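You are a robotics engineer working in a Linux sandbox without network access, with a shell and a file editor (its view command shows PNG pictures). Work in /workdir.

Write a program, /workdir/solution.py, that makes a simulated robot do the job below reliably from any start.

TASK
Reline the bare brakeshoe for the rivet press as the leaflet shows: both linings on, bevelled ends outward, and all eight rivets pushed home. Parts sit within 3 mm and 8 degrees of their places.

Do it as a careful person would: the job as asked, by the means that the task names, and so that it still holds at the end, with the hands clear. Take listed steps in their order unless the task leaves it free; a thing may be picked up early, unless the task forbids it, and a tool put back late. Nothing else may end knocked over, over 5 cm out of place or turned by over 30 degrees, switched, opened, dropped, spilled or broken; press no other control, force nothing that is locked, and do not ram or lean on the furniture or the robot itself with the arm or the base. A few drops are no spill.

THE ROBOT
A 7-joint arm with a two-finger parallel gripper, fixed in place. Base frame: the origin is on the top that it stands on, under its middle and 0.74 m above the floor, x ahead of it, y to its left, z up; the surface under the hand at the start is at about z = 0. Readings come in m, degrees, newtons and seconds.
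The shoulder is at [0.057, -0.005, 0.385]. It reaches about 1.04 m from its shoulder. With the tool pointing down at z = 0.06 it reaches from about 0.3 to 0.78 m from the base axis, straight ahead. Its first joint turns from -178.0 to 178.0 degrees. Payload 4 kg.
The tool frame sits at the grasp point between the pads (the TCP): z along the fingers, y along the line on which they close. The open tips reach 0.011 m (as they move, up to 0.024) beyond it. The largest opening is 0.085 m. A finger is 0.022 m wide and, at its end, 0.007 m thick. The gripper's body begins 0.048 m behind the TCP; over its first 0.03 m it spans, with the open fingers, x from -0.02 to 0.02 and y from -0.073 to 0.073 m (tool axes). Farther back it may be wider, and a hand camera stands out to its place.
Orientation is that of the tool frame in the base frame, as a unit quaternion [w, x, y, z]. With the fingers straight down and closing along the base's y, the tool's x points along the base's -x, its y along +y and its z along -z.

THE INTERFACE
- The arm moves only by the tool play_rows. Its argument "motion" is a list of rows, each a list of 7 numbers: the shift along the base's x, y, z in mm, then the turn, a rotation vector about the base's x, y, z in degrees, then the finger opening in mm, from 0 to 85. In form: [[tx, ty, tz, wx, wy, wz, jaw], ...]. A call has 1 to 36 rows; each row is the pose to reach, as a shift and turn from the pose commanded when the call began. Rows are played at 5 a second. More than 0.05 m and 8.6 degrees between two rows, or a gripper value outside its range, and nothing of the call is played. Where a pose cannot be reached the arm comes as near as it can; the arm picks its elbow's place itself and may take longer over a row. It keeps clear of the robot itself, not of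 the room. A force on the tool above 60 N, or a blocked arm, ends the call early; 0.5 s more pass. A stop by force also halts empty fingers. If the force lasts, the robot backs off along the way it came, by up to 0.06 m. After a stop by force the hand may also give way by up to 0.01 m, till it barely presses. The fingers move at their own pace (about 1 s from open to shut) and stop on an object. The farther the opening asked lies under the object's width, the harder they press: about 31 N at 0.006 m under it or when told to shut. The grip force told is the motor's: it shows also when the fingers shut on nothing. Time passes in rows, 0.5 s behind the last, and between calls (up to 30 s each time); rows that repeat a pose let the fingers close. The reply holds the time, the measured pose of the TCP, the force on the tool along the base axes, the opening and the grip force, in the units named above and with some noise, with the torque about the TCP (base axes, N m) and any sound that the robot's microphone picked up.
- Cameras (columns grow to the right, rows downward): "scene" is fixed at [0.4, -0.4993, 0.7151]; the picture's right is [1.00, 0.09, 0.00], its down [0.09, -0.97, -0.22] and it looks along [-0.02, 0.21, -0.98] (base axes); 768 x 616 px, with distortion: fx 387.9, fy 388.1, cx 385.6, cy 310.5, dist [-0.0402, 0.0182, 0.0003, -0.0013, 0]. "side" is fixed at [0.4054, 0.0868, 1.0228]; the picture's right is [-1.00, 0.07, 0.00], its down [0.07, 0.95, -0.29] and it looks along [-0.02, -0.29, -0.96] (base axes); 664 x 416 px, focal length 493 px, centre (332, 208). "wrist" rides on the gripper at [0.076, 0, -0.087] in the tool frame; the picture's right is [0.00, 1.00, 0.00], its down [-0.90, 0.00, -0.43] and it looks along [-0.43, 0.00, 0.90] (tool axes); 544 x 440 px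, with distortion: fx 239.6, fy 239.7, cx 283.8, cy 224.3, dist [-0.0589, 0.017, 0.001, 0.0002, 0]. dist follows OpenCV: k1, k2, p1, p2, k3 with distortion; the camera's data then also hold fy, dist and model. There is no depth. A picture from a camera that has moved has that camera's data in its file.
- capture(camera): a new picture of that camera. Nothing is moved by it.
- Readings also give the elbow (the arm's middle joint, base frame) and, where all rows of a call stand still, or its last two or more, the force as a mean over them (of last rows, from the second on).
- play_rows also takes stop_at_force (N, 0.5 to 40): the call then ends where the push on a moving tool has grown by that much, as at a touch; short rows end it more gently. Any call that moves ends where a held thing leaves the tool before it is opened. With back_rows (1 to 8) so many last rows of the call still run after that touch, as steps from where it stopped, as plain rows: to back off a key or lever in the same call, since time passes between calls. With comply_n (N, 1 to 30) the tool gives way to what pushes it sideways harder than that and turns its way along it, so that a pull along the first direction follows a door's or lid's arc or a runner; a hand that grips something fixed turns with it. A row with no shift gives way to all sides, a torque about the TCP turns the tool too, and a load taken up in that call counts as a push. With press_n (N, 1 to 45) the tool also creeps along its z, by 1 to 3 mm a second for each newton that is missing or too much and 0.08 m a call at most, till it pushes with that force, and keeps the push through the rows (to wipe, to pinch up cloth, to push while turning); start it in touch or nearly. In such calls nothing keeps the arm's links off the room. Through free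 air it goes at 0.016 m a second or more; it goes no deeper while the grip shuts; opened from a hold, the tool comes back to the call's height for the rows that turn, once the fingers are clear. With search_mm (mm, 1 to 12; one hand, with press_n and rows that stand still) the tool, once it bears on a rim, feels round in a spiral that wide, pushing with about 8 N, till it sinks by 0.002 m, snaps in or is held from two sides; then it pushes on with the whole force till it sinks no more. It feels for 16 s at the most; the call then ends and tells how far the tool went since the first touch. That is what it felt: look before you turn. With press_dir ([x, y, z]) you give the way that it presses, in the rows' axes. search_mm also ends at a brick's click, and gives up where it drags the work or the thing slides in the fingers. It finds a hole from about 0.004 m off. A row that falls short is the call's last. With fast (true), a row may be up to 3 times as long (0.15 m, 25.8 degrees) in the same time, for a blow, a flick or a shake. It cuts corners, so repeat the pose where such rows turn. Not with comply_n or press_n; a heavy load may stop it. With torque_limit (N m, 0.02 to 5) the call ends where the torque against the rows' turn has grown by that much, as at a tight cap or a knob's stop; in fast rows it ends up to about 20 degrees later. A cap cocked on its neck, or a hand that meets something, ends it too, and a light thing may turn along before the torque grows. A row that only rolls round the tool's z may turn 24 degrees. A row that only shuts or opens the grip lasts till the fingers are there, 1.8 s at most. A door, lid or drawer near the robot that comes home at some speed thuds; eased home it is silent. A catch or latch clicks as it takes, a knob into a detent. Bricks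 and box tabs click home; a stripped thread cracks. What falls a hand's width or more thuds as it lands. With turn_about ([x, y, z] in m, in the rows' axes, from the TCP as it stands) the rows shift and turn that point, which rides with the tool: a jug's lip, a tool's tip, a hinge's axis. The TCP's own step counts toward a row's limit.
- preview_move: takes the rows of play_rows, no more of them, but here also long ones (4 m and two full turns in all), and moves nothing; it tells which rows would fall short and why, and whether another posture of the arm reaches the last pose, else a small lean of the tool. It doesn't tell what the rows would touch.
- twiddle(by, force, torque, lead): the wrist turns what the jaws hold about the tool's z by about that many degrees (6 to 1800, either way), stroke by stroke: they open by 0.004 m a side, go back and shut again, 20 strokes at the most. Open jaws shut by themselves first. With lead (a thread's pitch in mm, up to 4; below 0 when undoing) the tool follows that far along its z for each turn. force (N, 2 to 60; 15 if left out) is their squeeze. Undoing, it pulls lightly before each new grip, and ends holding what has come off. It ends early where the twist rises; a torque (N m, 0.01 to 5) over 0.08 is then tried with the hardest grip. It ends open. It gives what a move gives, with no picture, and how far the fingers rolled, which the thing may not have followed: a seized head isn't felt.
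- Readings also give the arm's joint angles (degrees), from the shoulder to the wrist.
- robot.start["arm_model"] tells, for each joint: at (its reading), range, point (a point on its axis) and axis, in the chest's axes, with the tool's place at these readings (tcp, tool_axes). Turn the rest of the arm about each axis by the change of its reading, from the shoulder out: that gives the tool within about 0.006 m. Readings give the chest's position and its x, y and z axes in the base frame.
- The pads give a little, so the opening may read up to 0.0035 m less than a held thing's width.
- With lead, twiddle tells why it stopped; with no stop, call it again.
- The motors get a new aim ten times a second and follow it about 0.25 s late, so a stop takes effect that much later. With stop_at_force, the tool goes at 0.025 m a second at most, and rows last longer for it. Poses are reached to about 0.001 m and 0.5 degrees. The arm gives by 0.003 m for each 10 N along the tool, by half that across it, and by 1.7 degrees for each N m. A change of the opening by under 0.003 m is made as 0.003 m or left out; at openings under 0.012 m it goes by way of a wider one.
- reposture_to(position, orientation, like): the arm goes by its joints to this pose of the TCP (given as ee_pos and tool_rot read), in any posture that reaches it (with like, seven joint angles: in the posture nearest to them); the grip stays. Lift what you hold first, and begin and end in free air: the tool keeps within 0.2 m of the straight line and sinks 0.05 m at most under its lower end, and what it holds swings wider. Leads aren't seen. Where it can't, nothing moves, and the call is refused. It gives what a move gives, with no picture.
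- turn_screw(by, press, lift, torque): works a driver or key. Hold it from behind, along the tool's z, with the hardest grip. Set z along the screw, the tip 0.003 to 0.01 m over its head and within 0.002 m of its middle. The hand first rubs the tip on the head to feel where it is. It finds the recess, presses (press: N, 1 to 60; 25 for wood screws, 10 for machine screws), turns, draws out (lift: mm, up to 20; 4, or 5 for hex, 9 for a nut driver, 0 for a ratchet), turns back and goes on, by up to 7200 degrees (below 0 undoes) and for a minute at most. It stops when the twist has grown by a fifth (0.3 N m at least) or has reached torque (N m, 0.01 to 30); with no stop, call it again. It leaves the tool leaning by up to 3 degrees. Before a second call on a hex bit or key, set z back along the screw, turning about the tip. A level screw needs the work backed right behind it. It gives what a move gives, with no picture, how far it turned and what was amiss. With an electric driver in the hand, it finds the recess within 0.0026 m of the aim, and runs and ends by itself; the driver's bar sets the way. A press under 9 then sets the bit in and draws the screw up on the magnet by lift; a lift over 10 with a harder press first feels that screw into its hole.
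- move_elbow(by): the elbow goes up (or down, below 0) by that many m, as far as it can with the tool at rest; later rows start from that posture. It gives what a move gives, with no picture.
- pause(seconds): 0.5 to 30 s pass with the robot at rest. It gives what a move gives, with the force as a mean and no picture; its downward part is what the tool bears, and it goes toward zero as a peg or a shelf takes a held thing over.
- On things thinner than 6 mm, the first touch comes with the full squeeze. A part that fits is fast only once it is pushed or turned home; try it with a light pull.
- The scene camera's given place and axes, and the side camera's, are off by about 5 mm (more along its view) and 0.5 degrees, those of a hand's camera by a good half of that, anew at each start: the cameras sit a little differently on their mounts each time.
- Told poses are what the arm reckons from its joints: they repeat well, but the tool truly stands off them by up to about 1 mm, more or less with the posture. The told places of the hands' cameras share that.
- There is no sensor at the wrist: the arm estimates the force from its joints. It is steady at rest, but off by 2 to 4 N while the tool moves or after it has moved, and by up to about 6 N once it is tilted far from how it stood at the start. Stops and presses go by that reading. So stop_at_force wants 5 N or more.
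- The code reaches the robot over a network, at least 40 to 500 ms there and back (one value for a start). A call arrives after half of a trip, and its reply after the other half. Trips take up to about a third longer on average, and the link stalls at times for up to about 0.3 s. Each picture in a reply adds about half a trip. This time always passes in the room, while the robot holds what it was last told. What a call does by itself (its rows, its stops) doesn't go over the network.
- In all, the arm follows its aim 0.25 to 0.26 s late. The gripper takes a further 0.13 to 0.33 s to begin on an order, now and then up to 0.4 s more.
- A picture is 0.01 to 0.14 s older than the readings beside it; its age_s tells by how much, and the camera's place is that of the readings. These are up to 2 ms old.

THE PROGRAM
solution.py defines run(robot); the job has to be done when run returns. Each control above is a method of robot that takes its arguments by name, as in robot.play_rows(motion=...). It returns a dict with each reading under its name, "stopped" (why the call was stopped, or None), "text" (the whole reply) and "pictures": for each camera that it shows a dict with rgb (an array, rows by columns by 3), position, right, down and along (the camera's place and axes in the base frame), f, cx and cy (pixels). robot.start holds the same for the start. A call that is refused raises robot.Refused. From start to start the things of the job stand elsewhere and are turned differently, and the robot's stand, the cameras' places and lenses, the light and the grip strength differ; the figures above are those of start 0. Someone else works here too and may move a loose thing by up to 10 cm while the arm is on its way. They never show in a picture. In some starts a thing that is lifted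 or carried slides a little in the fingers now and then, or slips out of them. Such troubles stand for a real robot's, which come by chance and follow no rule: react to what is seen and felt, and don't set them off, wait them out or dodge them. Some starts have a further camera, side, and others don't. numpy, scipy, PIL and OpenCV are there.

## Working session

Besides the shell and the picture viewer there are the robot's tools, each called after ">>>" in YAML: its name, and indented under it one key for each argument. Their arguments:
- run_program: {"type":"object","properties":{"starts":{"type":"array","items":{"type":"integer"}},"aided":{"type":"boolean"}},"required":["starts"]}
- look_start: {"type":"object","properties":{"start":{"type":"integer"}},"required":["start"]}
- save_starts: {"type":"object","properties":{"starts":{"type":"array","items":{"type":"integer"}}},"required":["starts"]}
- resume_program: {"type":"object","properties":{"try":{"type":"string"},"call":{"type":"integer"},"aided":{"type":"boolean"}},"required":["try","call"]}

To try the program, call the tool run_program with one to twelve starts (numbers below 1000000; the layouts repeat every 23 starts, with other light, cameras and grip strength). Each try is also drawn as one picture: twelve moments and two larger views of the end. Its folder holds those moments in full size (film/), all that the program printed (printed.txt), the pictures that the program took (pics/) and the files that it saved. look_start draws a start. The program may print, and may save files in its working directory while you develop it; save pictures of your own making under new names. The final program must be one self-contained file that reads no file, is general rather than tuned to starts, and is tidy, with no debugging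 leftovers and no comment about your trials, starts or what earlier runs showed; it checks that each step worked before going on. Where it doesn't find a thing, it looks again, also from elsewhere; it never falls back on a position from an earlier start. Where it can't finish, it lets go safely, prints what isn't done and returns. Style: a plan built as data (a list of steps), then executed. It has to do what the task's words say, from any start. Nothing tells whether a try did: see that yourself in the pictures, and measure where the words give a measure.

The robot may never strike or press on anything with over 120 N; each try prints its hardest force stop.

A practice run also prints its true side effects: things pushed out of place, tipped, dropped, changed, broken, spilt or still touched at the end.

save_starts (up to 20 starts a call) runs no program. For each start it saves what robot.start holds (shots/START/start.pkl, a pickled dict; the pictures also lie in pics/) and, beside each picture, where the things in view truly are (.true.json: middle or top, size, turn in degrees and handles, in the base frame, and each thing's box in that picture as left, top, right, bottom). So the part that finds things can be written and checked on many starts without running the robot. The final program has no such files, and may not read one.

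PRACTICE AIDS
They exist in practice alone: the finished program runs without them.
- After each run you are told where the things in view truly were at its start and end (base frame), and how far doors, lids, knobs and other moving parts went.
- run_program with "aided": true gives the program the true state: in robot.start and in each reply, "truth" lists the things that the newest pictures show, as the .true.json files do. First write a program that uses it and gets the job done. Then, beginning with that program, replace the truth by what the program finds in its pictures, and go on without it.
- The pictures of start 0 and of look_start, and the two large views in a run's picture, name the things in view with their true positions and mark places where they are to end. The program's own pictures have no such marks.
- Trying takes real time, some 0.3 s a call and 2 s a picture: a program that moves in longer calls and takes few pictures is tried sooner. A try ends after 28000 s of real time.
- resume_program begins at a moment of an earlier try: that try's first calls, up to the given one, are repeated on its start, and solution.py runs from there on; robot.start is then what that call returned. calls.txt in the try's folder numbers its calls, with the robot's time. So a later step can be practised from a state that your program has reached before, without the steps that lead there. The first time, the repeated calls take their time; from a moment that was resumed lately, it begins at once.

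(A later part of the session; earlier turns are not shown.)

```bash
cd /workdir && cat src/30_shoe.py src/40_parts.py src/45_things.py
```

```text
# ---------------------------------------------------------------- finding the shoe

def pattern_mean(maps, points, yaw, cell):
    """For each cell, the mean over a turned pattern of points round it; there is a map for each height."""
    offsets = np.round(carry(turn(z=yaw), points)[:, :2] / cell).astype(int)
    return sum(np.roll(maps[z], -offset, (0, 1)) for offset, z in zip(offsets, points[:, 2])) / len(points)


def shoe_guesses(views, centre, span, cell):
    """Likely board poses, best first: a dark arch on a blue plate with wood all round."""
    rim = np.r_[cloud(np.linspace(-135, 135, 8), (-38, 38), (CRADLE_TOP,)),
                cloud((-141, 141), (-25, 0, 25), (CRADLE_TOP,))]
    around = np.r_[cloud(np.linspace(-140, 140, 6), (-62, 62), (BOARD_TOP,)),
                   cloud((-168, 168), (-35, 0, 35), (BOARD_TOP,))]
    arch = np.round(carry(SHOE_AXIS, on_arc(SHOE_RADIUS, *cloud((-36, -22, -7, 7, 22, 36), (-19, 19)).T)))
    steps = np.arange(-span, span + 1, cell)
    floor = grid(centre[0] + steps, centre[1] + steps, (0,))[:, :, 0]
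    yaws = np.arange(0, 180, 3)
    scores = np.zeros((len(yaws),) + floor.shape[:2], np.float32)
    for view in views:
        blueness, lightness = view.blueness(), view.lightness()
        wood = ramp(blueness, 0.16, 0.06)
        dark = ramp(np.average(lightness, weights=wood + 1e-6) - lightness, 0, 0.4) * ramp(blueness, 0.34, 0.24)
        patterns = []
        for layer, points in ((ramp(blueness, 0.23, 0.35), rim), (wood, around), (dark, arch)):
            patterns.append(({z: np.prod(view.read(layer, floor + z * UP), 0) for z in set(points[:, 2])}, points))
        for score, yaw in zip(scores, yaws):
            blue_rim, wood_around, dark_arch = (pattern_mean(maps, points, yaw, cell) for maps, points in patterns)
            score += blue_rim * wood_around ** 3 * dark_arch
    guesses = []
    for cell_index in peaks(scores.max(0), round(150 / cell), 0.05)[:3]:
        board = shift(*floor[cell_index]) @ turn(z=yaws[scores.argmax(0)[cell_index]])
        guesses.append(board if at(inv(board))[1] < 0 else board @ turn(z=180))
    return guesses


def sighting(view, board):
    """The board's pose as one picture shows it, even if the camera sits well off its told place."""
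    return best_of(fit_edges([view], SHOE_EDGES, board @ shift(*offset), (20, 20, 8, 0.5, 0.5, 3), (10, 8, 5, 3, 2))
                   for offset in cloud((-14, 0, 14), range(-21, 22, 7)))[0]


def calibrate(views, board, mount):
    """Fits the board's pose, the wrist camera's seat and the arm's small errors to the shoe and the finger pads."""
    slack = [20, 20, 0.7, 0, 0, 5] + [3, 3, 5, 0.3, 0.3, 0.3] + [0.3] * 3 * len(views)
    board = shift(*at(board)[:2]) @ turn(z=bearing(board[:3, 0]))
    pads = [posed(view.tool, pad_model(view.gap)) for view in views]
    change = np.zeros(len(slack))
    for view in views:
        view.seat(mount)

    def models(trial):
        shoes = [posed(shift(*error) @ nudge(board, trial[:6]), SHOE_EDGES) for error in trial[12:].reshape(-1, 3)]
        return [np.vstack([shoe, pad]) if reach < 4 else shoe for shoe, pad in zip(shoes, pads)]

    def misses(trial):
        return np.concatenate([match.misses(view, model[:, :3], view.tool @ nudge(mount, trial[6:12]))
                               for view, model, match in zip(views, models(trial), matches)])

    sightings = [match_edges(view, posed(sighting(view, board), SHOE_EDGES), 2) for view in views]
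    for reach in (40, 12, 8, 6, 4, 3, 3, 2, 1.5, 1.5):
        matches = sightings if reach > 8 else [match_edges(*pair, reach) for pair in zip(views, models(change))]
        change = settle(misses, change, slack, reach / 4)
        for view in views:
            view.seat(nudge(mount, change[6:12]))
    support = (abs(misses(change)) < 1).sum() / max(1, sum(match.expected for match in matches))
    return nudge(board, change[:6]), nudge(mount, change[6:12]), support


def board_tint(views, board):
    """The colour of the board behind the shoe."""
    wood = carry(board, cloud(np.arange(-200, 200, 8), np.arange(70, 170, 8), (BOARD_TOP,)))
    return np.median(np.vstack([tints[seen] for tints, seen in (view.read(view.tints(), wood) for view in views)]), 0)


# ---------------------------------------------------------------- finding linings

LINING_SEEN = 0.6


def lining_guesses(view):
    """Poses for each four dark spots that are spaced like a lining's bores."""
    pits = cv2.morphologyEx(cv2.GaussianBlur(view.lightness(), (0, 0), 1), cv2.MORPH_BLACKHAT, disc(31))
    warm = ramp(view.blueness(), 0.2, 0.1)
    tan = np.maximum(cv2.blur(warm, (31, 31)), cv2.blur(warm, (9, 9))) > 0.6
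    cells = peaks(cv2.GaussianBlur(pits, (0, 0), 3) * view.open * tan, 15, 0.2)[:50]
    spots = np.array(cells, float).reshape(-1, 2)[:, ::-1]
    pairs = [(a, b) for a, b in itertools.combinations(spots, 2) if 16 < norm(b - a) < 80]
    bores = np.array([at(BORES[k]) for k in (2, 0, 1, 3)]) * (1, 1, 0)
    for (a, b), (c, d) in itertools.combinations(pairs, 2):
        c, d = (c, d) if (b - a) @ (d - c) > 0 else (d, c)
        along, across = (c + d - a - b) / 2, (b + d - a - c) / 2
        area = along[1] * across[0] - along[0] * across[1]
        if norm(b - a - d + c) < 0.4 * norm(across) and 1.2 < abs(area) / (across @ across) < 3.4:
            rays = view.rays(np.array([a, b, c, d] if area > 0 else [b, a, d, c]))
            _, turns, places, errors = cv2.solvePnPGeneric(bores, rays, np.eye(3), None, flags=cv2.SOLVEPNP_IPPE)
            for rotation, place, error in zip(turns, places, np.ravel(errors)):
                pose = view.camera @ shift(*place.ravel()) @ turn(*np.degrees(rotation.ravel())) @ shift(z=5)
                if error * view.focus[0] < 2 and 0 < at(pose)[2] < 135 and axis(pose)[2] > 0.4:
                    yield pose


def fit_lining(views, guess, slack, reaches=(6, 4, 3, 2, 1.5)):
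    """A lining's pose and its support. Its sides match anywhere along its arc, so the bores have to match too."""
    pose, support = fit_edges(views, LINING_EDGES, guess, slack, reaches)
    return pose, min(support, edge_support(views, posed(pose, BORE_EDGES), contrast=20))


def fit_either_way(views, guess):
    """The better of the two ways round that a lining may lie: its pose and its support."""
    fits = [fit_lining(views, guess @ turn(z=spin), (5, 5, 5, 5, 5, 5)) for spin in (0, 180)]
    return max(fits, key=lambda fit: edge_support(views, posed(fit[0], LINING_EDGES)))


def find_linings(views, hints=()):
    """The poses of the linings that lie face up in these pictures. Hints are poses at which one is expected."""
    def rough_poses():
        for view in views:
            for guess in lining_guesses(view):
                for start in (guess, shift(*at(guess)) @ turn(z=bearing(guess[:3, 0]))):
                    if not any(near(start, pose, 40) and support > 0.75 for pose, support in fits):
                        pose, support = fit_lining([view], start, (8, 8, 12, 10, 10, 6), (8, 6, 4, 3, 2))
                        if support > 0.4:
                            yield pose

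    fits, found = [], []
    for pose in itertools.chain(hints, rough_poses()):
        fits.append(fit_either_way(views, pose))
    for pose, support in sorted(fits, key=lambda fit: -fit[1]):
        if support > LINING_SEEN and not any(near(pose, other, 40) for other in found):
            found.append(pose)
    return found


# ---------------------------------------------------------------- finding rivets

def cylinder(radius, low, high, count=24):
    rim = circle_edge(radius, count)[:, :3]
    return np.r_[rim + low * UP, rim + high * UP]


RIVET_HULLS = (cylinder(HEAD_RADIUS, -HEAD_HALF, HEAD_HALF),
               np.r_[cylinder(SHANK_RADIUS, CHAMFER - SHANK_END, -HEAD_HALF),
                     cylinder(SHANK_RADIUS - CHAMFER, -SHANK_END, 0, 12)])
RIVET_MIDDLE = -8 * UP
RIVET_TOP = cylinder(HEAD_RADIUS + 0.5, HEAD_HALF, HEAD_HALF + 4)


def standing(place):
    return shift(*place) @ shift(z=SHANK_END)


def head_down(place):
    return shift(*place) @ shift(z=HEAD_HALF) @ turn(y=180)


def lying(place, yaw):
    """A rivet on its side, with its head towards this bearing."""
    return shift(*place) @ turn(z=yaw) @ shift(-RIVET_MIDDLE[2], 0, HEAD_RADIUS + 0.2) @ turn(y=81)


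def inside_rivet(view, pose, pixels):
    """How far each pixel lies inside the outline of a rivet at this pose."""
    head, end = view.project(carry(pose, [(0, 0, 0), (0, 0, -SHANK_END)]))
    angles = bearing(end - head) + np.arange(0, 360, 15)
    normals = np.array([cos(angles), sin(angles)])
    spread = normals.T @ pixels.T
    outlines = [(view.project(carry(pose, hull)) @ normals).max(0) for hull in RIVET_HULLS]
    return np.maximum(*((outline[:, None] - spread).min(0) for outline in outlines))


class Brass:
    """Where a picture shows brass: yellower than the board, a pale sheen beside that, or a small white glint."""

    def __init__(self, view, board_tint, glints=True):
        yellow, red, bright = cv2.split(view.tints() - board_tint)
        matt = ramp(yellow, 0.1, 0.3)
        pale = ramp(-red, -0.03, 0) * ramp(yellow, -0.3, -0.15) * cv2.dilate(matt, disc(9))
        sheen = pale * ramp(cv2.morphologyEx(bright, cv2.MORPH_TOPHAT, disc(11)), 0.04, 0.12)
        white = ramp(bright, 0, 0.1) * ramp(-red, 0.02, 0.06) * ramp(yellow, -0.45, -0.35)
        glint = specks(white * ramp(prominence(bright, 31), 0.06, 0.16), 45)
        self.view = view
        self.share = np.minimum(matt + (sheen + glint) * glints, 1)

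    def patch(self, pose, radius=19):
        """The pixels round a rivet, with their shares of brass."""
        middle = carry(pose, RIVET_MIDDLE)
        half = int(min(radius * self.view.focus[0] / max(carry(inv(self.view.camera), middle)[2], 60), 50))
        offsets = cloud(range(-half, half + 1), range(-half, half + 1))
        pixels = np.round(self.view.project(middle)) + offsets[norm(offsets) <= half]
        pixels = pixels[sample(self.view.open, pixels) > 0.99]
        return self.view, pixels, sample(self.share, pixels)


def rivet_score(patches, pose):
    """How much brass a rivet at this pose explains, and its support: 1 if brass fills its outline and ends there."""
    depth = np.concatenate([inside_rivet(view, pose, pixels) for view, pixels, _ in patches])
    share = np.concatenate([share for _, _, share in patches])
    cover, halo = ramp(depth, -1, 1), (depth > -4.5) & (depth < -2)
    gain = cover @ (2 * share - cover)
    return gain, gain / max(cover @ cover, 60) - 2 * share[halo].sum() / max(halo.sum(), 1)


def fit_rivet(maps, guess, slack):
    """Fits a rivet's outline to the brass. Gives the pose, the brass explained and the support."""
    patches = [brass.patch(guess) for brass in maps]
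    change = np.zeros(6)

    def misses(trial):
        return np.concatenate([ramp(inside_rivet(view, nudge(guess, trial), pixels), -softness, softness) - share
                               for view, pixels, share in patches])

    for softness in (3, 3, 2, 2, 1.5, 1, 1, 1):
        change = settle(misses, change, slack, 2)
    return nudge(guess, change), *rivet_score(patches, nudge(guess, change))


def brass_spots(maps, floor):
    """The places of a grid over which the pictures agree on brass, best first."""
    views, layers = [brass.view for brass in maps], [np.log(brass.share + 0.05) for brass in maps]
    score = 0
    for height in (3, 7, 12, 17, 22):
        agreed, count = vote(views, layers, floor + height * UP)
        score = np.maximum(score, ndimage.gaussian_filter(np.exp(agreed) * (count > 1), 1.5))
    return [floor[cell] for cell in peaks(score, 7, 0.25)[:24]]


def rivet_at(maps, place):
    """The best of the ways that a rivet may rest at a place, as fit_rivet gives it."""
    patches = [brass.patch(standing(place), 25) for brass in maps]
    on_side = [lying(place, yaw) @ shift(z=slide) for yaw in range(0, 360, 20) for slide in (-6, 0)]
    on_side = sorted(on_side, key=lambda pose: -rivet_score(patches, pose)[0])
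    reverse = next(pose for pose in on_side if axis(pose) @ axis(on_side[0]) < 0)
    fits = [fit_rivet(maps, pose, (4, 4, 2, 1, 1, 0)) for pose in (standing(place), head_down(place))]
    fits += [fit_rivet(maps, pose, (2, 4, 4, 15, 3, 0)) for pose in (on_side[0], reverse)]
    pose, gain, support = best_of(fits)
    aslant = [shift(*at(pose)) @ turn(z=yaw) @ turn(y=tilt) for yaw in range(0, 360, 30) for tilt in (30, 55, 120)]
    likeliest = max(aslant + [pose], key=lambda guess: rivet_score(patches, guess)[0])
    propped = fit_rivet(maps, likeliest, (4, 4, 4, 20, 20, 0))
    return propped if propped[1] > 1.05 * gain + 10 and propped[2] > 0.55 else (pose, gain, support)


def grounded(pose, board):
    """A rivet's pose, set down on the table, the board or the cradle plate if it is nearly there."""
    lowest = carry(inv(board) @ pose, np.vstack(RIVET_HULLS))[:, 2].min()
    drop = min((lowest - floor for floor in (0, BOARD_TOP, CRADLE_TOP)), key=abs)
    return shift(z=-drop) @ pose if abs(drop) < 5 else pose


def in_hole(pose):
    """Whether a rivet (in the board's frame) stands in one of the shoe's holes."""
    return any(norm(at(inv(mouth) @ pose)[:2]) < 4 and angle_between(axis(mouth), axis(pose)) < 40 for mouth in MOUTHS)


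def find_rivets(maps, board, places):
    """The poses of the loose rivets at these places, the surest first."""
    fits = [rivet_at(maps, place) for place in places]
    found = []
    for pose, _, support in sorted(fits, key=lambda fit: -fit[1]):
        if support > 0.4 and all(norm(carry(pose, RIVET_MIDDLE) - carry(other, RIVET_MIDDLE)) > 11 for other in found):
            found.append(grounded(pose, board))
    return [pose for pose in found if not in_hole(inv(board) @ pose)]


def brass_in_bore(maps, bore):
    """The share of a bore's mouth that shows brass, or glares as brightly as the lining round it; None if hidden."""
    mouth = carry(bore, np.vstack([cylinder(radius, -1, -1, 8) for radius in (1.5, 3, 4)]))
    surround, layers = carry(bore, cylinder(BORE_RADIUS + 3, 0, 0)), []
    for brass in maps:
        lightness = brass.view.lightness()
        lining = np.percentile(brass.view.read(lightness, surround)[0], 75)
        layers.append(np.maximum(brass.share, lightness > lining - 0.15))
    share, count = vote([brass.view for brass in maps], layers, mouth)
    return np.average(share, weights=count) if count.mean() > 0.7 else None


# ---------------------------------------------------------------- finding what stands in the way

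def on_leaflet(across, up):
    return carry(turn(x=-LEAFLET_LEAN), cloud(across, (0,), up))


def leaflet_points(views, board, board_tint):
    """The leaflet, found by its white margin; no points if the pictures don't show it."""
    cell, half = 3, LEAFLET_HALF
    tints = [view.tints() - board_tint for view in views]
    whites = [ramp(-tint[..., 0], 0.08, 0.15) * ramp(tint[..., 2], -0.05, 0.15) for tint in tints]
    margin, beside = (np.round(np.r_[on_leaflet(np.linspace(10 - half, half - 10, 12), (inset,)),
                                     on_leaflet((inset - half, half - inset), (15, 35, 55, 75, 95))])
                      for inset in (4, -5))
    floor = grid(np.arange(-540, 541, cell), np.arange(60, 480, cell), (0,))[:, :, 0]
    maps = {z: vote(views, whites, carry(board, floor + z * UP))[0] for z in {*margin[:, 2], *beside[:, 2]}}
    yaws = np.arange(-24, 25, 1.0)
    scores = np.array([pattern_mean(maps, margin, yaw, cell) - pattern_mean(maps, beside, yaw, cell) for yaw in yaws])
    best = np.unravel_index(scores.argmax(), scores.shape)
    pose = board @ shift(*floor[best[1:]]) @ turn(z=yaws[best[0]])
    sheet = np.r_[on_leaflet(np.linspace(-half, half, 54), np.arange(0, 60, 8)),
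                  on_leaflet(np.linspace(-half, half, 22), np.linspace(70, LEAFLET_LENGTH, 13))]
    return carry(pose, sheet) if scores[best] > 0.25 else np.empty((0, 3))


def cloth_points(views, board):
    """The outside of the heap that looks blue from everywhere, apart from the cradle."""
    floor = grid(np.arange(-640, 641, 6), np.arange(-200, 280, 6), (0,))[:, :, 0]
    layers = [ramp(view.blueness(), 0.26, 0.36) for view in views]
    heap = (abs(floor[..., 0]) > CRADLE_X + 40) | (abs(floor[..., 1]) > CRADLE_Y + 40)
    points = []
    for height in range(6, 135, 8):
        blue, count = vote(views, layers, carry(board, floor[heap] + height * UP))
        heap[heap] = (blue > 0.85) & (count > 1)
        heap = ndimage.binary_fill_holes(heap)
        inner = ndimage.binary_erosion(heap)
        points.append(floor[heap & ~inner] + height * UP)
        heap = inner
    return carry(board, np.vstack(points + [floor[heap] + height * UP]))
```

```bash
cd /workdir && cat src/50_arm.py
```

```text
# ---------------------------------------------------------------- the arm

def wrist_of(tool):
    """The wrist's centre, from the shoulder."""
    return at(tool) - HAND_LENGTH * axis(tool) - SHOULDER


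def attitude(tool):
    """The tool's lean from straight down (a rotation vector) and the bearing of its camera side."""
    lean = swing(-UP, axis(tool))
    return lean, bearing((turn(*-lean) @ tool)[:3, 0])


def tool_pose(place, lean, heading):
    return shift(*place) @ turn(*lean) @ turn(z=heading) @ POINT_DOWN


def plain_posture(tool):
    """Roughly the joint angles that reach a pose with the elbow up."""
    wrist = wrist_of(tool)
    span = np.clip(norm(wrist), NEAREST, FARTHEST)
    rise = np.degrees(np.arccos((UPPER_ARM ** 2 + span ** 2 - FOREARM ** 2) / (2 * UPPER_ARM * span)))
    elbow = np.degrees(np.arccos((span ** 2 - UPPER_ARM ** 2 - FOREARM ** 2) / (2 * UPPER_ARM * FOREARM)))
    shoulder = angle_between(UP, wrist) - rise
    hand = turn(y=-shoulder - elbow) @ turn(z=-bearing(wrist)) @ tool
    roll = (bearing(axis(hand)) + 90) % 180 - 90
    bend = np.copysign(angle_between(UP, axis(hand)), axis(hand)[0])
    spin = bearing(-(turn(y=-bend) @ turn(z=-roll) @ hand)[:3, 0])
    return np.array([bearing(wrist), shoulder, 0, elbow, -roll, bend, -spin])


def winding(tool):
    """The bearing of the camera side, counted so that the wrist is wound least."""
    outward = bearing(wrist_of(tool))
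    return outward + wrap(attitude(tool)[1] - outward)


def strain(tool):
    """How awkward a pose is for the arm: 0 if easy, infinite if out of reach."""
    span = norm(wrist_of(tool))
    if not NEAREST <= span <= FARTHEST:
        return np.inf
    bend, spin = plain_posture(tool)[5:]
    wound = abs(wrap(attitude(tool)[1] - bearing(wrist_of(tool))))
    if abs(bend) > 112 or wound > 160:
        return np.inf
    return (2 * ramp(-span, -NEAREST - 25, -NEAREST) + 2 * ramp(span, FARTHEST - 30, FARTHEST)
            + 2 * ramp(bend, 95, 112) + ramp(-bend, -12, 20) + 2 * ramp(max(wound, abs(spin)), 115, 160))


def within_reach(tool):
    """The pose, drawn level towards or away from the shoulder as far as the arm needs."""
    wrist = wrist_of(tool)
    span = np.clip(norm(wrist), NEAREST, FARTHEST)
    level = np.sqrt(max(span ** 2 - wrist[2] ** 2, 0))
    return shift(*(unit(wrist[:2]) * level - wrist[:2])) @ tool


def aloft(tool, lean=22):
    """A pose in free air and close to the robot, leaning outward. The wrist is straight at a lean of 35 degrees."""
    outward = unit(wrist_of(tool) * (1, 1, 0))
    wrist = SHOULDER + 280 * outward + 150 * UP
    return tool_pose(wrist, lean * np.cross(outward, UP), attitude(tool)[1]) @ shift(z=HAND_LENGTH)


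def straight(start, goal, step=40.0):
    """Poses along the direct way from start to goal."""
    count = int(max(norm(at(goal) - at(start)) / step, norm(turn_of(goal @ inv(start))) / 8)) + 1
    return [between(start, goal, (k + 1) / count) for k in range(count)]


class Arm:
    """The robot's controls in terms of poses: tool is the pose that it reads, aim the one that it was told."""

    def __init__(self, robot):
        self.robot = robot
        self.note(robot.start)
        self.jaw = min(self.gap, WIDE_OPEN)
        self.cameras = list(robot.start["pictures"])
        self.mount = inv(self.tool) @ told_camera(robot.start["pictures"]["wrist"])

    def note(self, reading, aim=None):
        """Takes in a reading. A stop sets the aim anew; it is then the mean of the readings, which scatter round it."""
        w, x, y, z = reading["tool_rot"]
        self.tool = shift(*np.array(reading["ee_pos"]) * 1000)
        self.tool[:3, :3] = Rotation.from_quat([x, y, z, w]).as_matrix()
        self.gap = reading["finger_gap"] * 1000
        self.joints = reading["joint angles"]
        self.stopped = reading["stopped"]
        if aim is None or self.stopped or not near(aim, self.tool, 2, 1.5):
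            self.aim, self.readings = self.tool, 1
        else:
            self.readings = min(self.readings + 1, 8)
            self.aim = between(aim, self.tool, 1 / self.readings)

    def look(self, name="wrist"):
        picture = self.robot.capture(camera=name)["pictures"][name]
        return View(picture, self.tool, self.gap, self.mount) if name == "wrist" else View(picture)

    def rows(self, poses):
        rows, rotation = [], np.zeros(3)
        for pose in poses:
            short = turn_of(pose @ inv(self.aim))
            long = short - 360 * unit(short)
            rotation = short if norm(short - rotation) <= norm(long - rotation) else long
            rows.append(np.r_[at(pose) - at(self.aim), rotation, self.jaw].tolist())
        return rows

    def follow(self, poses, **options):
        """Plays poses that lie close together. Tells whether they all were played."""
        while poses:
            rows = list(itertools.takewhile(lambda row: norm(row[3:6]) < 170, self.rows(poses[:35])))
            last, poses = poses[len(rows) - 1], poses[len(rows):]
            self.note(self.robot.play_rows(motion=rows + rows[-1:], **options), last)
            if not self.stopped and not near(self.tool, last, 1.4, 1):
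                self.note(self.robot.pause(seconds=0.6), last)
            if self.stopped or not near(self.tool, last, 8, 6):
                return False
            if poses:
                poses = straight(self.aim, poses[0], 45) + poses[1:]
        return True

    def go(self, poses):
        if not self.follow(poses):
            raise Setback(self.stopped or "the arm fell short")

    def move(self, goal, step=10.0):
        self.go(straight(self.aim, goal, step))

    def touch(self, goal, force=6):
        """Goes slowly towards a pose till something is met. Gives the way that is left."""
        self.follow(straight(self.aim, goal, 2.5), stop_at_force=force)
        return norm(at(self.aim) - at(goal))

    def grip(self, opening):
        self.jaw = opening
        self.follow([self.aim] * 2)

    def preview(self, poses):
        stride = len(poses) // 30 + 1
        return self.robot.preview_move(motion=self.rows(poses[::-1][::stride][::-1]))["text"]

    def can_follow(self, poses):
        return "would fall short" not in self.preview(poses)

    def can_reach(self, goal):
        return "no clear posture" not in self.preview(self.route(goal, 200))

    def heading(self):
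        """The bearing of the camera side, counted on as far as the wrist is wound."""
        outward = bearing(wrist_of(self.aim))
        wound = self.joints[6] + self.joints[4] * cos(self.joints[5])
        return outward + wound + wrap(attitude(self.aim)[1] - outward - wound)

    def twisted(self):
        return abs(self.joints[2]) > 60 or abs(self.joints[4]) > 125

    def raise_elbow(self):
        if abs(self.joints[2]) > 40:
            with contextlib.suppress(self.robot.Refused):
                self.note(self.robot.move_elbow(by=0.3), self.aim)

    def route(self, goal, level):
        """Poses up to a height, across and down to a goal, with the camera turning round the outside."""
        first = np.r_[at(self.aim)[:2], max(level, at(self.aim)[2]), attitude(self.aim)[0], self.heading()]
        last = np.r_[at(goal)[:2], max(level, at(goal)[2]), attitude(goal)[0], winding(goal)]
        count = int(max(norm((last - first)[:3]) / 38, norm((last - first)[3:]) / 7.5)) + 2
        corners = straight(self.aim, tool_pose(first[:3], first[3:6], first[6]))
        corners += [tool_pose(s[:3], s[3:6], s[6]) for s in np.linspace(first, last, count)[1:]]
        corners += straight(corners[-1], goal)
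        poses = [self.aim]
        for corner in corners:
            poses += straight(poses[-1], within_reach(corner), 45)
        return poses[1:]

    def unwind(self, goal):
        """Goes to a pose in free air by the joints, into the plain posture. Tells whether there was a way."""
        x, y, z, w = Rotation.from_matrix(goal[:3, :3]).as_quat().tolist()
        place, joints = (at(goal) / 1000).tolist(), plain_posture(goal).tolist()
        with contextlib.suppress(self.robot.Refused):
            self.note(self.robot.reposture_to(position=place, orientation=[w, x, y, z], like=joints))
            return True
        return False
```

```bash
cd /workdir && cat src/60_bench.py
```

```text
# ---------------------------------------------------------------- the loose parts

@dataclass
class Grip:
    """How a part sits in the hand. A rough grip only serves to move it to where it can be taken well."""
    pose: np.ndarray
    width: float
    drawback: float
    rough: bool = False
    on_floor: bool = False
    play: float = 11

    @property
    def opening(self):
        return self.width + self.play

    def tool(self, part_pose):
        return part_pose @ inv(self.pose)


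def between_pads(width, lean, across, depth):
    """A pose in the tool's frame: leaning about the closing line, off the pads' middle, over their lower corner."""
    behind = (depth - PAD_HALF * sin(abs(lean)) + across * sin(lean)) / cos(lean)
    return shift(across, 0, tip_reach(width) - behind) @ turn(y=180 + lean)


def spun(pose):
    return [pose @ turn(z=spin) for spin in range(0, 360, 12)]


class Lining:
    name, width = "lining", 2 * HALF_WIDTH
    body = np.array([at(along_lining(*place)) for place in
                     cloud(np.linspace(-LINING_ARC, LINING_ARC, 17), np.linspace(-HALF_WIDTH, HALF_WIDTH, 8))])
    hull = np.r_[body * (1.03, 1.08, 1), body * (1, 1.08, 1) - 10 * UP]

    def __init__(self, pose):
        self.pose = pose

    def alike(self):
        return [self.pose]

    def grips(self):
        """Across its width. In a good grip the pads end short of its inner face, so that they miss the shoe."""
        for lean, spin in itertools.product(range(-36, 37, 6), (0, 180)):
            for along in (0, -5, 5, -10, 10):
                pose = between_pads(self.width, lean, 0.18 * lean, 7.5) @ turn(z=spin) @ inv(along_lining(along))
                yield Grip(pose, self.width, abs(lean) / 15 + 3 * ramp(lean, 15, 36) + abs(along) / 6)
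            for roll in (-10, 10):
                pose = between_pads(self.width, lean, 0.1 * lean, 13) @ turn(x=roll) @ turn(z=spin)
                yield Grip(pose, self.width, abs(lean) / 15 + 2, rough=True)

    def stops(self, spots):
        """Where it may be put down for a new grip."""
        return [Lining(spot @ shift(z=LINING_RISE) @ turn(z=yaw)) for spot in spots for yaw in (0, 180)]

    def refit(self, view, tint, guess):
        """Its pose by a picture from close by, and whether that shows it."""
        pose, support = fit_lining([view], guess, (4, 4, 2, 2, 2, 3))
        return pose, support > LINING_SEEN

    def refit_held(self, view, tint, guess):
        """The same in the fingers, where it may have slid or swung."""
        fits = []
        for slide, lean in itertools.product((0, -7, 7, -14, 14), (0, -8, 8, -16, 16, -24, 24)):
            start = guess @ turn(y=lean) @ shift(x=slide)
            fits.append(fit_lining([view], start, (5, 1, 3, 2, 8, 1), (8, 6, 4, 3, 2, 1.5)))
            if fits[-1][1] > 0.78:
                break
        pose, support = best_of(fits)
        return pose, support > LINING_SEEN


class Rivet:
    name, width, length = "rivet", 2 * HEAD_RADIUS, HEAD_HALF + SHANK_END
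    body = hull = np.vstack(RIVET_HULLS)[::3]

    def __init__(self, pose):
        self.tilt = angle_between(axis(pose), UP)
        self.stands, self.lies = self.tilt < 45, 45 <= self.tilt < 135
        self.pose = shift(*at(pose)) @ turn(z=bearing(axis(pose))) @ turn(y=self.tilt) if self.lies else pose

    def alike(self):
        return [self.pose] if self.lies else spun(self.pose)

    def grips(self):
        """Across its head, best with the shank leaning into the camera's view; by the shank if it is head down."""
        if self.stands:
            for lean, drawback in ((22, 0), (16, 0.4), (28, 0.4), (34, 1), (40, 2), (8, 3), (0, 5)):
                pose = between_pads(self.width, lean, min(0.25 * lean, 6), 5.5 + lean / 30)
                yield Grip(pose, self.width, drawback, rough=self.tilt > 15)
        elif self.lies:
            for (pose, width, drawback), spin, play in itertools.product(self.floor_holds(), (0, 180), (11, 6)):
                yield Grip(turn(z=spin) @ pose @ turn(y=self.tilt), width, drawback + spin / 90 + (11 - play) / 2,
                           rough=True, on_floor=True, play=play)
        else:
            for lean in (-40, -25, 0, 25, 40):
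                pose = between_pads(2 * SHANK_RADIUS, lean, 0, 9) @ turn(y=180) @ shift(z=13)
                yield Grip(pose, 2 * SHANK_RADIUS, 0, rough=True)

    def floor_holds(self):
        """Pose, width and drawback for a rivet on its side: across its head or shank, from end to end, or askew."""
        depth, shank = HEAD_RADIUS - 0.5, 2 * SHANK_RADIUS
        for lean, across in [(lean, 7 * np.sign(lean)) for lean in (-45, -38, -30, -15, 0, 15, 30)] + [(0, -7), (0, 7)]:
            yield between_pads(self.width, lean, across, depth), self.width, abs(across) / 10
            end_to_end = between_pads(self.length, lean, across, depth) @ turn(z=90) @ shift(x=10)
            yield end_to_end, self.length, 5 + abs(lean) / 15
        for lean, overlap in itertools.product((0, -10), (9, 15)):
            yield between_pads(shank, lean, -PAD_HALF, depth) @ shift(x=SHANK_END - overlap), shank, 4 - overlap / 10
        pad_corners = (-50, -9), (-25, -9), (-8, 9), (0, -9), (0, 9), (8, -9), (25, 9)
        for (lean, across), skew, way in itertools.product(pad_corners, range(20, 90, 15), (-1, 1)):
            askew = between_pads(self.length, lean, across, depth) @ turn(z=way * skew) @ shift(x=9)
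            yield askew, self.length * sin(skew) + 8 * cos(skew), 8

    def stops(self, spots):
        """Where it may be put down for a new grip: on its end if possible, else so that it comes to lie."""
        on_side = [lying(at(spot), bearing(spot[:3, 0]) + yaw) for spot in spots for yaw in (0, 180)]
        if self.stands or self.lies:
            return [Rivet(pose) for pose in [standing(at(spot)) for spot in spots] + on_side]
        toppling = [pose @ turn(y=30) for pose in on_side]
        return [Rivet(pose) for pose in toppling + [head_down(at(spot)) for spot in spots]]

    def refit(self, view, tint, guess):
        """Its pose by a picture from close by, and whether that shows it."""
        slack = (0.1, 4, 4, 10, 0.1, 0) if self.lies else (4, 4, 0.05, 0, 0, 0)
        pose, _, support = fit_rivet([Brass(view, tint)], guess, slack)
        return pose, support > 0.35

    def refit_held(self, view, tint, guess):
        """The same in the fingers, where it may have slid. One that has swung counts as lost: its lean is too unsure.

        The head's top mirrors the light, so it is left out where enough else is in view.
        """
        pose, slant = guess, angle_between(axis(guess), at(view.camera) - at(guess))
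        for _ in range(2):
            topless = view.without([carry(pose, RIVET_TOP)])
            brass = Brass(topless, tint, glints=False) if slant > 28 else Brass(view, tint)
            pose, _, support = fit_rivet([brass], guess, (3, 1, 0, 2, 0, 0))
        free = fit_rivet([brass], guess, (3, 1, 0, 2, 5, 0))[0]
        swung = slant < 66 and angle_between(axis(free), axis(guess)) > 11
        return pose, support > 0.4 and not swung


def same(part, other):
    return part.name == other.name and near(part.pose, other.pose, 0.9 * part.width)


def tip_corners(gap):
    return cloud((-PAD_HALF, PAD_HALF), (-gap / 2, gap / 2), (tip_reach(gap),))


def protrusion(grip):
    """How far a held rivet's end stands out beyond the finger tips."""
    return SHANK_END + carry(inv(grip.pose), tip_corners(grip.width))[:, 2].min()


# ---------------------------------------------------------------- keeping clear

def hand_boxes(gap):
    """The hand as boxes in the tool's frame: low corner, high corner, the margin wanted round it."""
    tip, half = tip_reach(gap), gap / 2
    links = max(half + 31, 56)
    boxes = [(-20, -links, -62, 20, links, tip - 37, 4),
             (-20, -70, -100, 20, 70, -62, 5),
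             (-42, -42, -200, 42, 42, -80, 10),
             (-70, -70, -400, 70, 70, -200, 20),
             (40, -22, -130, 103, 22, -76, 8),
             (-68, -25, -135, -35, 25, -85, 8),
             (0, -48, -178, 80, 48, -135, 10)]
    for thickness, low, high, margin in ((7.5, tip - 15, tip, 0), (14, tip - 38, tip - 15, 1)):
        boxes += [(-PAD_HALF, y, low, PAD_HALF, y + thickness, high, margin) for y in (half, -half - thickness)]
    return np.array(boxes)


def pedestal_points():
    """The plate that the robot stands on, its first link and the camera mast."""
    plate = cloud(np.linspace(-120, 120, 13), np.linspace(-120, 225, 19), (104,))
    posts = [cylinder(radius, z, z + 30, 12) + (x, y, 0)
             for x, y, radius in ((SHOULDER[0], 0, 55), (-50, 160, 45)) for z in range(110, 440, 60)]
    return np.vstack([plate] + posts)


SHOE_HULLS = [carry(SHOE_AXIS, on_arc(*cloud((SHOE_RADIUS - 4, LINING_RADIUS + 2), (angle, angle + 12), (-29, 29)).T))
              for angle in range(-48, 48, 12)]
MOUTH_HULL = cylinder(BORE_RADIUS + 1.5, -1, 0)
SHOE_BACK = carry(SHOE_AXIS, on_arc(LINING_RADIUS - 3, *grid(np.arange(-40, 40, 0.7), np.arange(-30, 31, 2)).T))


def rim_points(xs, ys, z):
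    return np.r_[cloud(np.arange(*xs, 5), ys, (z,)), cloud(xs, np.arange(ys[1], ys[0], -5), (z,))]


def fixture_points():
    """The lined shoe, the rivet holders, the cradle's chocks and its rim and the board's, in the board's frame."""
    shoe = carry(SHOE_AXIS, on_arc(LINING_RADIUS, *cloud(np.linspace(-54, 54, 45), np.linspace(-22, 22, 5)).T))
    holders = [ring + circle_edge(RING_RADIUS, 12)[:, :3] for ring in RINGS]
    rims = [rim_points((-x, x), (-y, y), z) for x, y, z in
            ((CRADLE_X + 8.5, 18, CHOCK_TOP), (18, CRADLE_Y + 8.5, CHOCK_TOP), (CRADLE_X, CRADLE_Y, CRADLE_TOP))]
    return np.vstack([shoe] + holders + rims + [rim_points((-BOARD_X, BOARD_X), BOARD_Y, BOARD_TOP)])


def fence_points():
    """Behind the leaflet's top and beyond the bench's far corner the room is unknown, so the hand keeps out."""
    heights = np.arange(20, 700, 40)
    return np.r_[cloud(np.arange(-470, 800, 30), (380,), heights), cloud((-470,), np.arange(200, 380, 30), heights)]


def floor_height(points):
    """The height of the table, board or cradle plate under points of the board's frame."""
    x, y = abs(points[..., 0]), points[..., 1]
    on_board = (x < BOARD_X) & (y > BOARD_Y[0]) & (y < BOARD_Y[1])
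    return np.where((x < CRADLE_X) & (abs(y) < CRADLE_Y), CRADLE_TOP, BOARD_TOP * on_board)


def floor_grid(centre, span):
    steps = np.arange(-span, span + 1, 2.0)
    places = grid(centre[0] + steps, centre[1] + steps)
    return np.dstack([places, floor_height(places)])


def lifted(tool, height):
    """The pose raised as steeply as it can be without moving along the closing line."""
    closing = tool[:3, 1]
    return shift(*unit(UP - closing * closing[2]) * height) @ tool


CUBE = cloud((0, 1), (0, 1), (0, 1))


@dataclass
class Move:
    """How to take a part, and where to put it down if it needs a new grip on its way."""
    cost: float
    part: object
    grip: Grip
    tool: np.ndarray
    stop: object = None


def cheapest(moves):
    return min((move for move in moves if move and move.cost < np.inf), key=lambda move: move.cost, default=None)


class Space:
    """The room that the hand has among the things on the bench, and the choice of poses in it."""

    def __init__(self, board, things, failed, heading):
        self.board, self.failed, self.heading = board, failed, heading
        self.things = np.vstack([np.empty((0, 3))] + things)
        self.points = np.vstack([pedestal_points(), carry(board, np.r_[fixture_points(), fence_points()]), self.things])

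    def room(self, tool, boxes):
        """The room that each box has beyond its margin."""
        local = carry(inv(tool), self.points)
        local = local[(abs(local[:, :2]) < 140).all(1)].T
        low, high = boxes[:, :3], boxes[:, 3:6]
        beyond = np.maximum(low[..., None] - local, local - high[..., None])
        room = (np.sqrt((np.maximum(beyond, 0) ** 2).sum(1)) + np.minimum(beyond.max(1), 0)).min(1, initial=50)
        corners = carry(inv(self.board) @ tool, low[:, None] + (high - low)[:, None] * CUBE)
        return np.minimum(room, (corners[..., 2] - floor_height(corners)).min(1) + FLOOR_DOUBT) - boxes[:, 6]

    def effort(self, tools):
        """What speaks against these poses: strain, lean, a long turn, and having failed there before."""
        failures = sum(near(tools[0], pose, 45, 22) for pose in self.failed)
        lean, twist = angle_between(axis(tools[0]), -UP), abs(winding(tools[0]) - self.heading)
        return max(map(strain, tools)) + lean / 40 + twist / 200 + 2 * failures ** 2

    def easiest(self, choices, gap):
        """The cost and the value of the best choice. Each is a drawback, the poses that it needs and a value."""
        boxes, best = hand_boxes(gap), (np.inf, None)
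        costs = [drawback + self.effort(tools) for drawback, tools, _ in choices]
        for cost, (_, tools, value) in sorted(zip(costs, choices), key=lambda pair: pair[0]):
            if cost >= best[0]:
                break
            room = np.min([self.room(tool, boxes) for tool in tools], 0)
            cost += 2 * (ramp(-room, -12, 0) ** 2).sum()
            if room.min() > 0 and cost < best[0]:
                best = cost, value
        return best

    def picks(self, part):
        """For each grip that is not far worse than the best, the easiest way to take the part with it."""
        moves = []
        for grip in sorted(part.grips(), key=lambda grip: grip.drawback):
            if moves and grip.drawback > cheapest(moves).cost + 5:
                break
            choices = [(grip.drawback, (tool, lifted(tool, STANDOFF)), tool) for tool in map(grip.tool, part.alike())]
            cost, tool = self.easiest(choices, grip.opening)
            if tool is not None:
                moves.append(Move(cost, part, grip, tool))
        return moves

    def placing(self, grip, targets):
        """The cost of bringing a held part to the easiest of these poses, and that pose."""
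        choices = [(0, (tool, lifted(tool, STANDOFF)), tool @ grip.pose) for tool in map(grip.tool, targets)]
        return self.easiest(choices, grip.opening)

    def free_spots(self, part):
        """Empty places on the board between the shoe and the leaflet."""
        spots = [self.board @ shift(x, 112, BOARD_TOP) for x in (0, -70, 70, -140, 140)]
        size = norm(part.body).max() + 20
        return [spot for spot in spots if norm((self.things - at(spot))[:, :2]).min(initial=size) >= min(size, 75)]

    def plan(self, part, goal, stops):
        """The first move on a part's way, with at most so many stops. The goal gives the end poses that suit a grip."""
        picks = self.picks(part)

        def towards(targets):
            return cheapest(replace(pick, cost=pick.cost + self.placing(pick.grip, targets(pick.grip))[0])
                            for pick in picks)

        def by_way_of(stop):
            first = towards(lambda grip: stop.alike())
            onward = first and self.plan(stop, goal, stops - 1)
            return onward and replace(first, cost=first.cost + onward.cost + 5, stop=stop)

        detours = map(by_way_of, part.stops(self.free_spots(part)) if stops else [])
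        return towards(goal) or cheapest(itertools.islice(filter(None, detours), 2))

    def viewpoint(self, mount, target, distance, side, slant, heading=None):
        """A pose from which the wrist camera sees a point, as nearly as may be from this bearing and slant."""
        wished = turn(z=side) @ turn(y=slant)
        for stray in (0, 12, 25, 40):
            choices, ways = [], range(0, 360, 60 if stray else 360)
            for way, spin, pitch in itertools.product(ways, range(0, 360, 20), (0, 10, 20)):
                back = axis(wished @ turn(z=way) @ turn(y=stray))
                tool = turn(z=spin) @ POINT_DOWN
                tool = turn(*swing(axis(tool @ mount @ turn(x=pitch)), -back)) @ tool
                tool = shift(*(target + back * distance - at(tool @ mount))) @ tool
                astray = 0 if heading is None else abs(wrap(spin - heading))
                choices.append((astray / 20 + abs(pitch - 10) / 40, (tool, shift(z=-15) @ tool), tool))
            tool = self.easiest(choices, WIDE_OPEN)[1]
            if tool is not None:
                return tool
        return None
```

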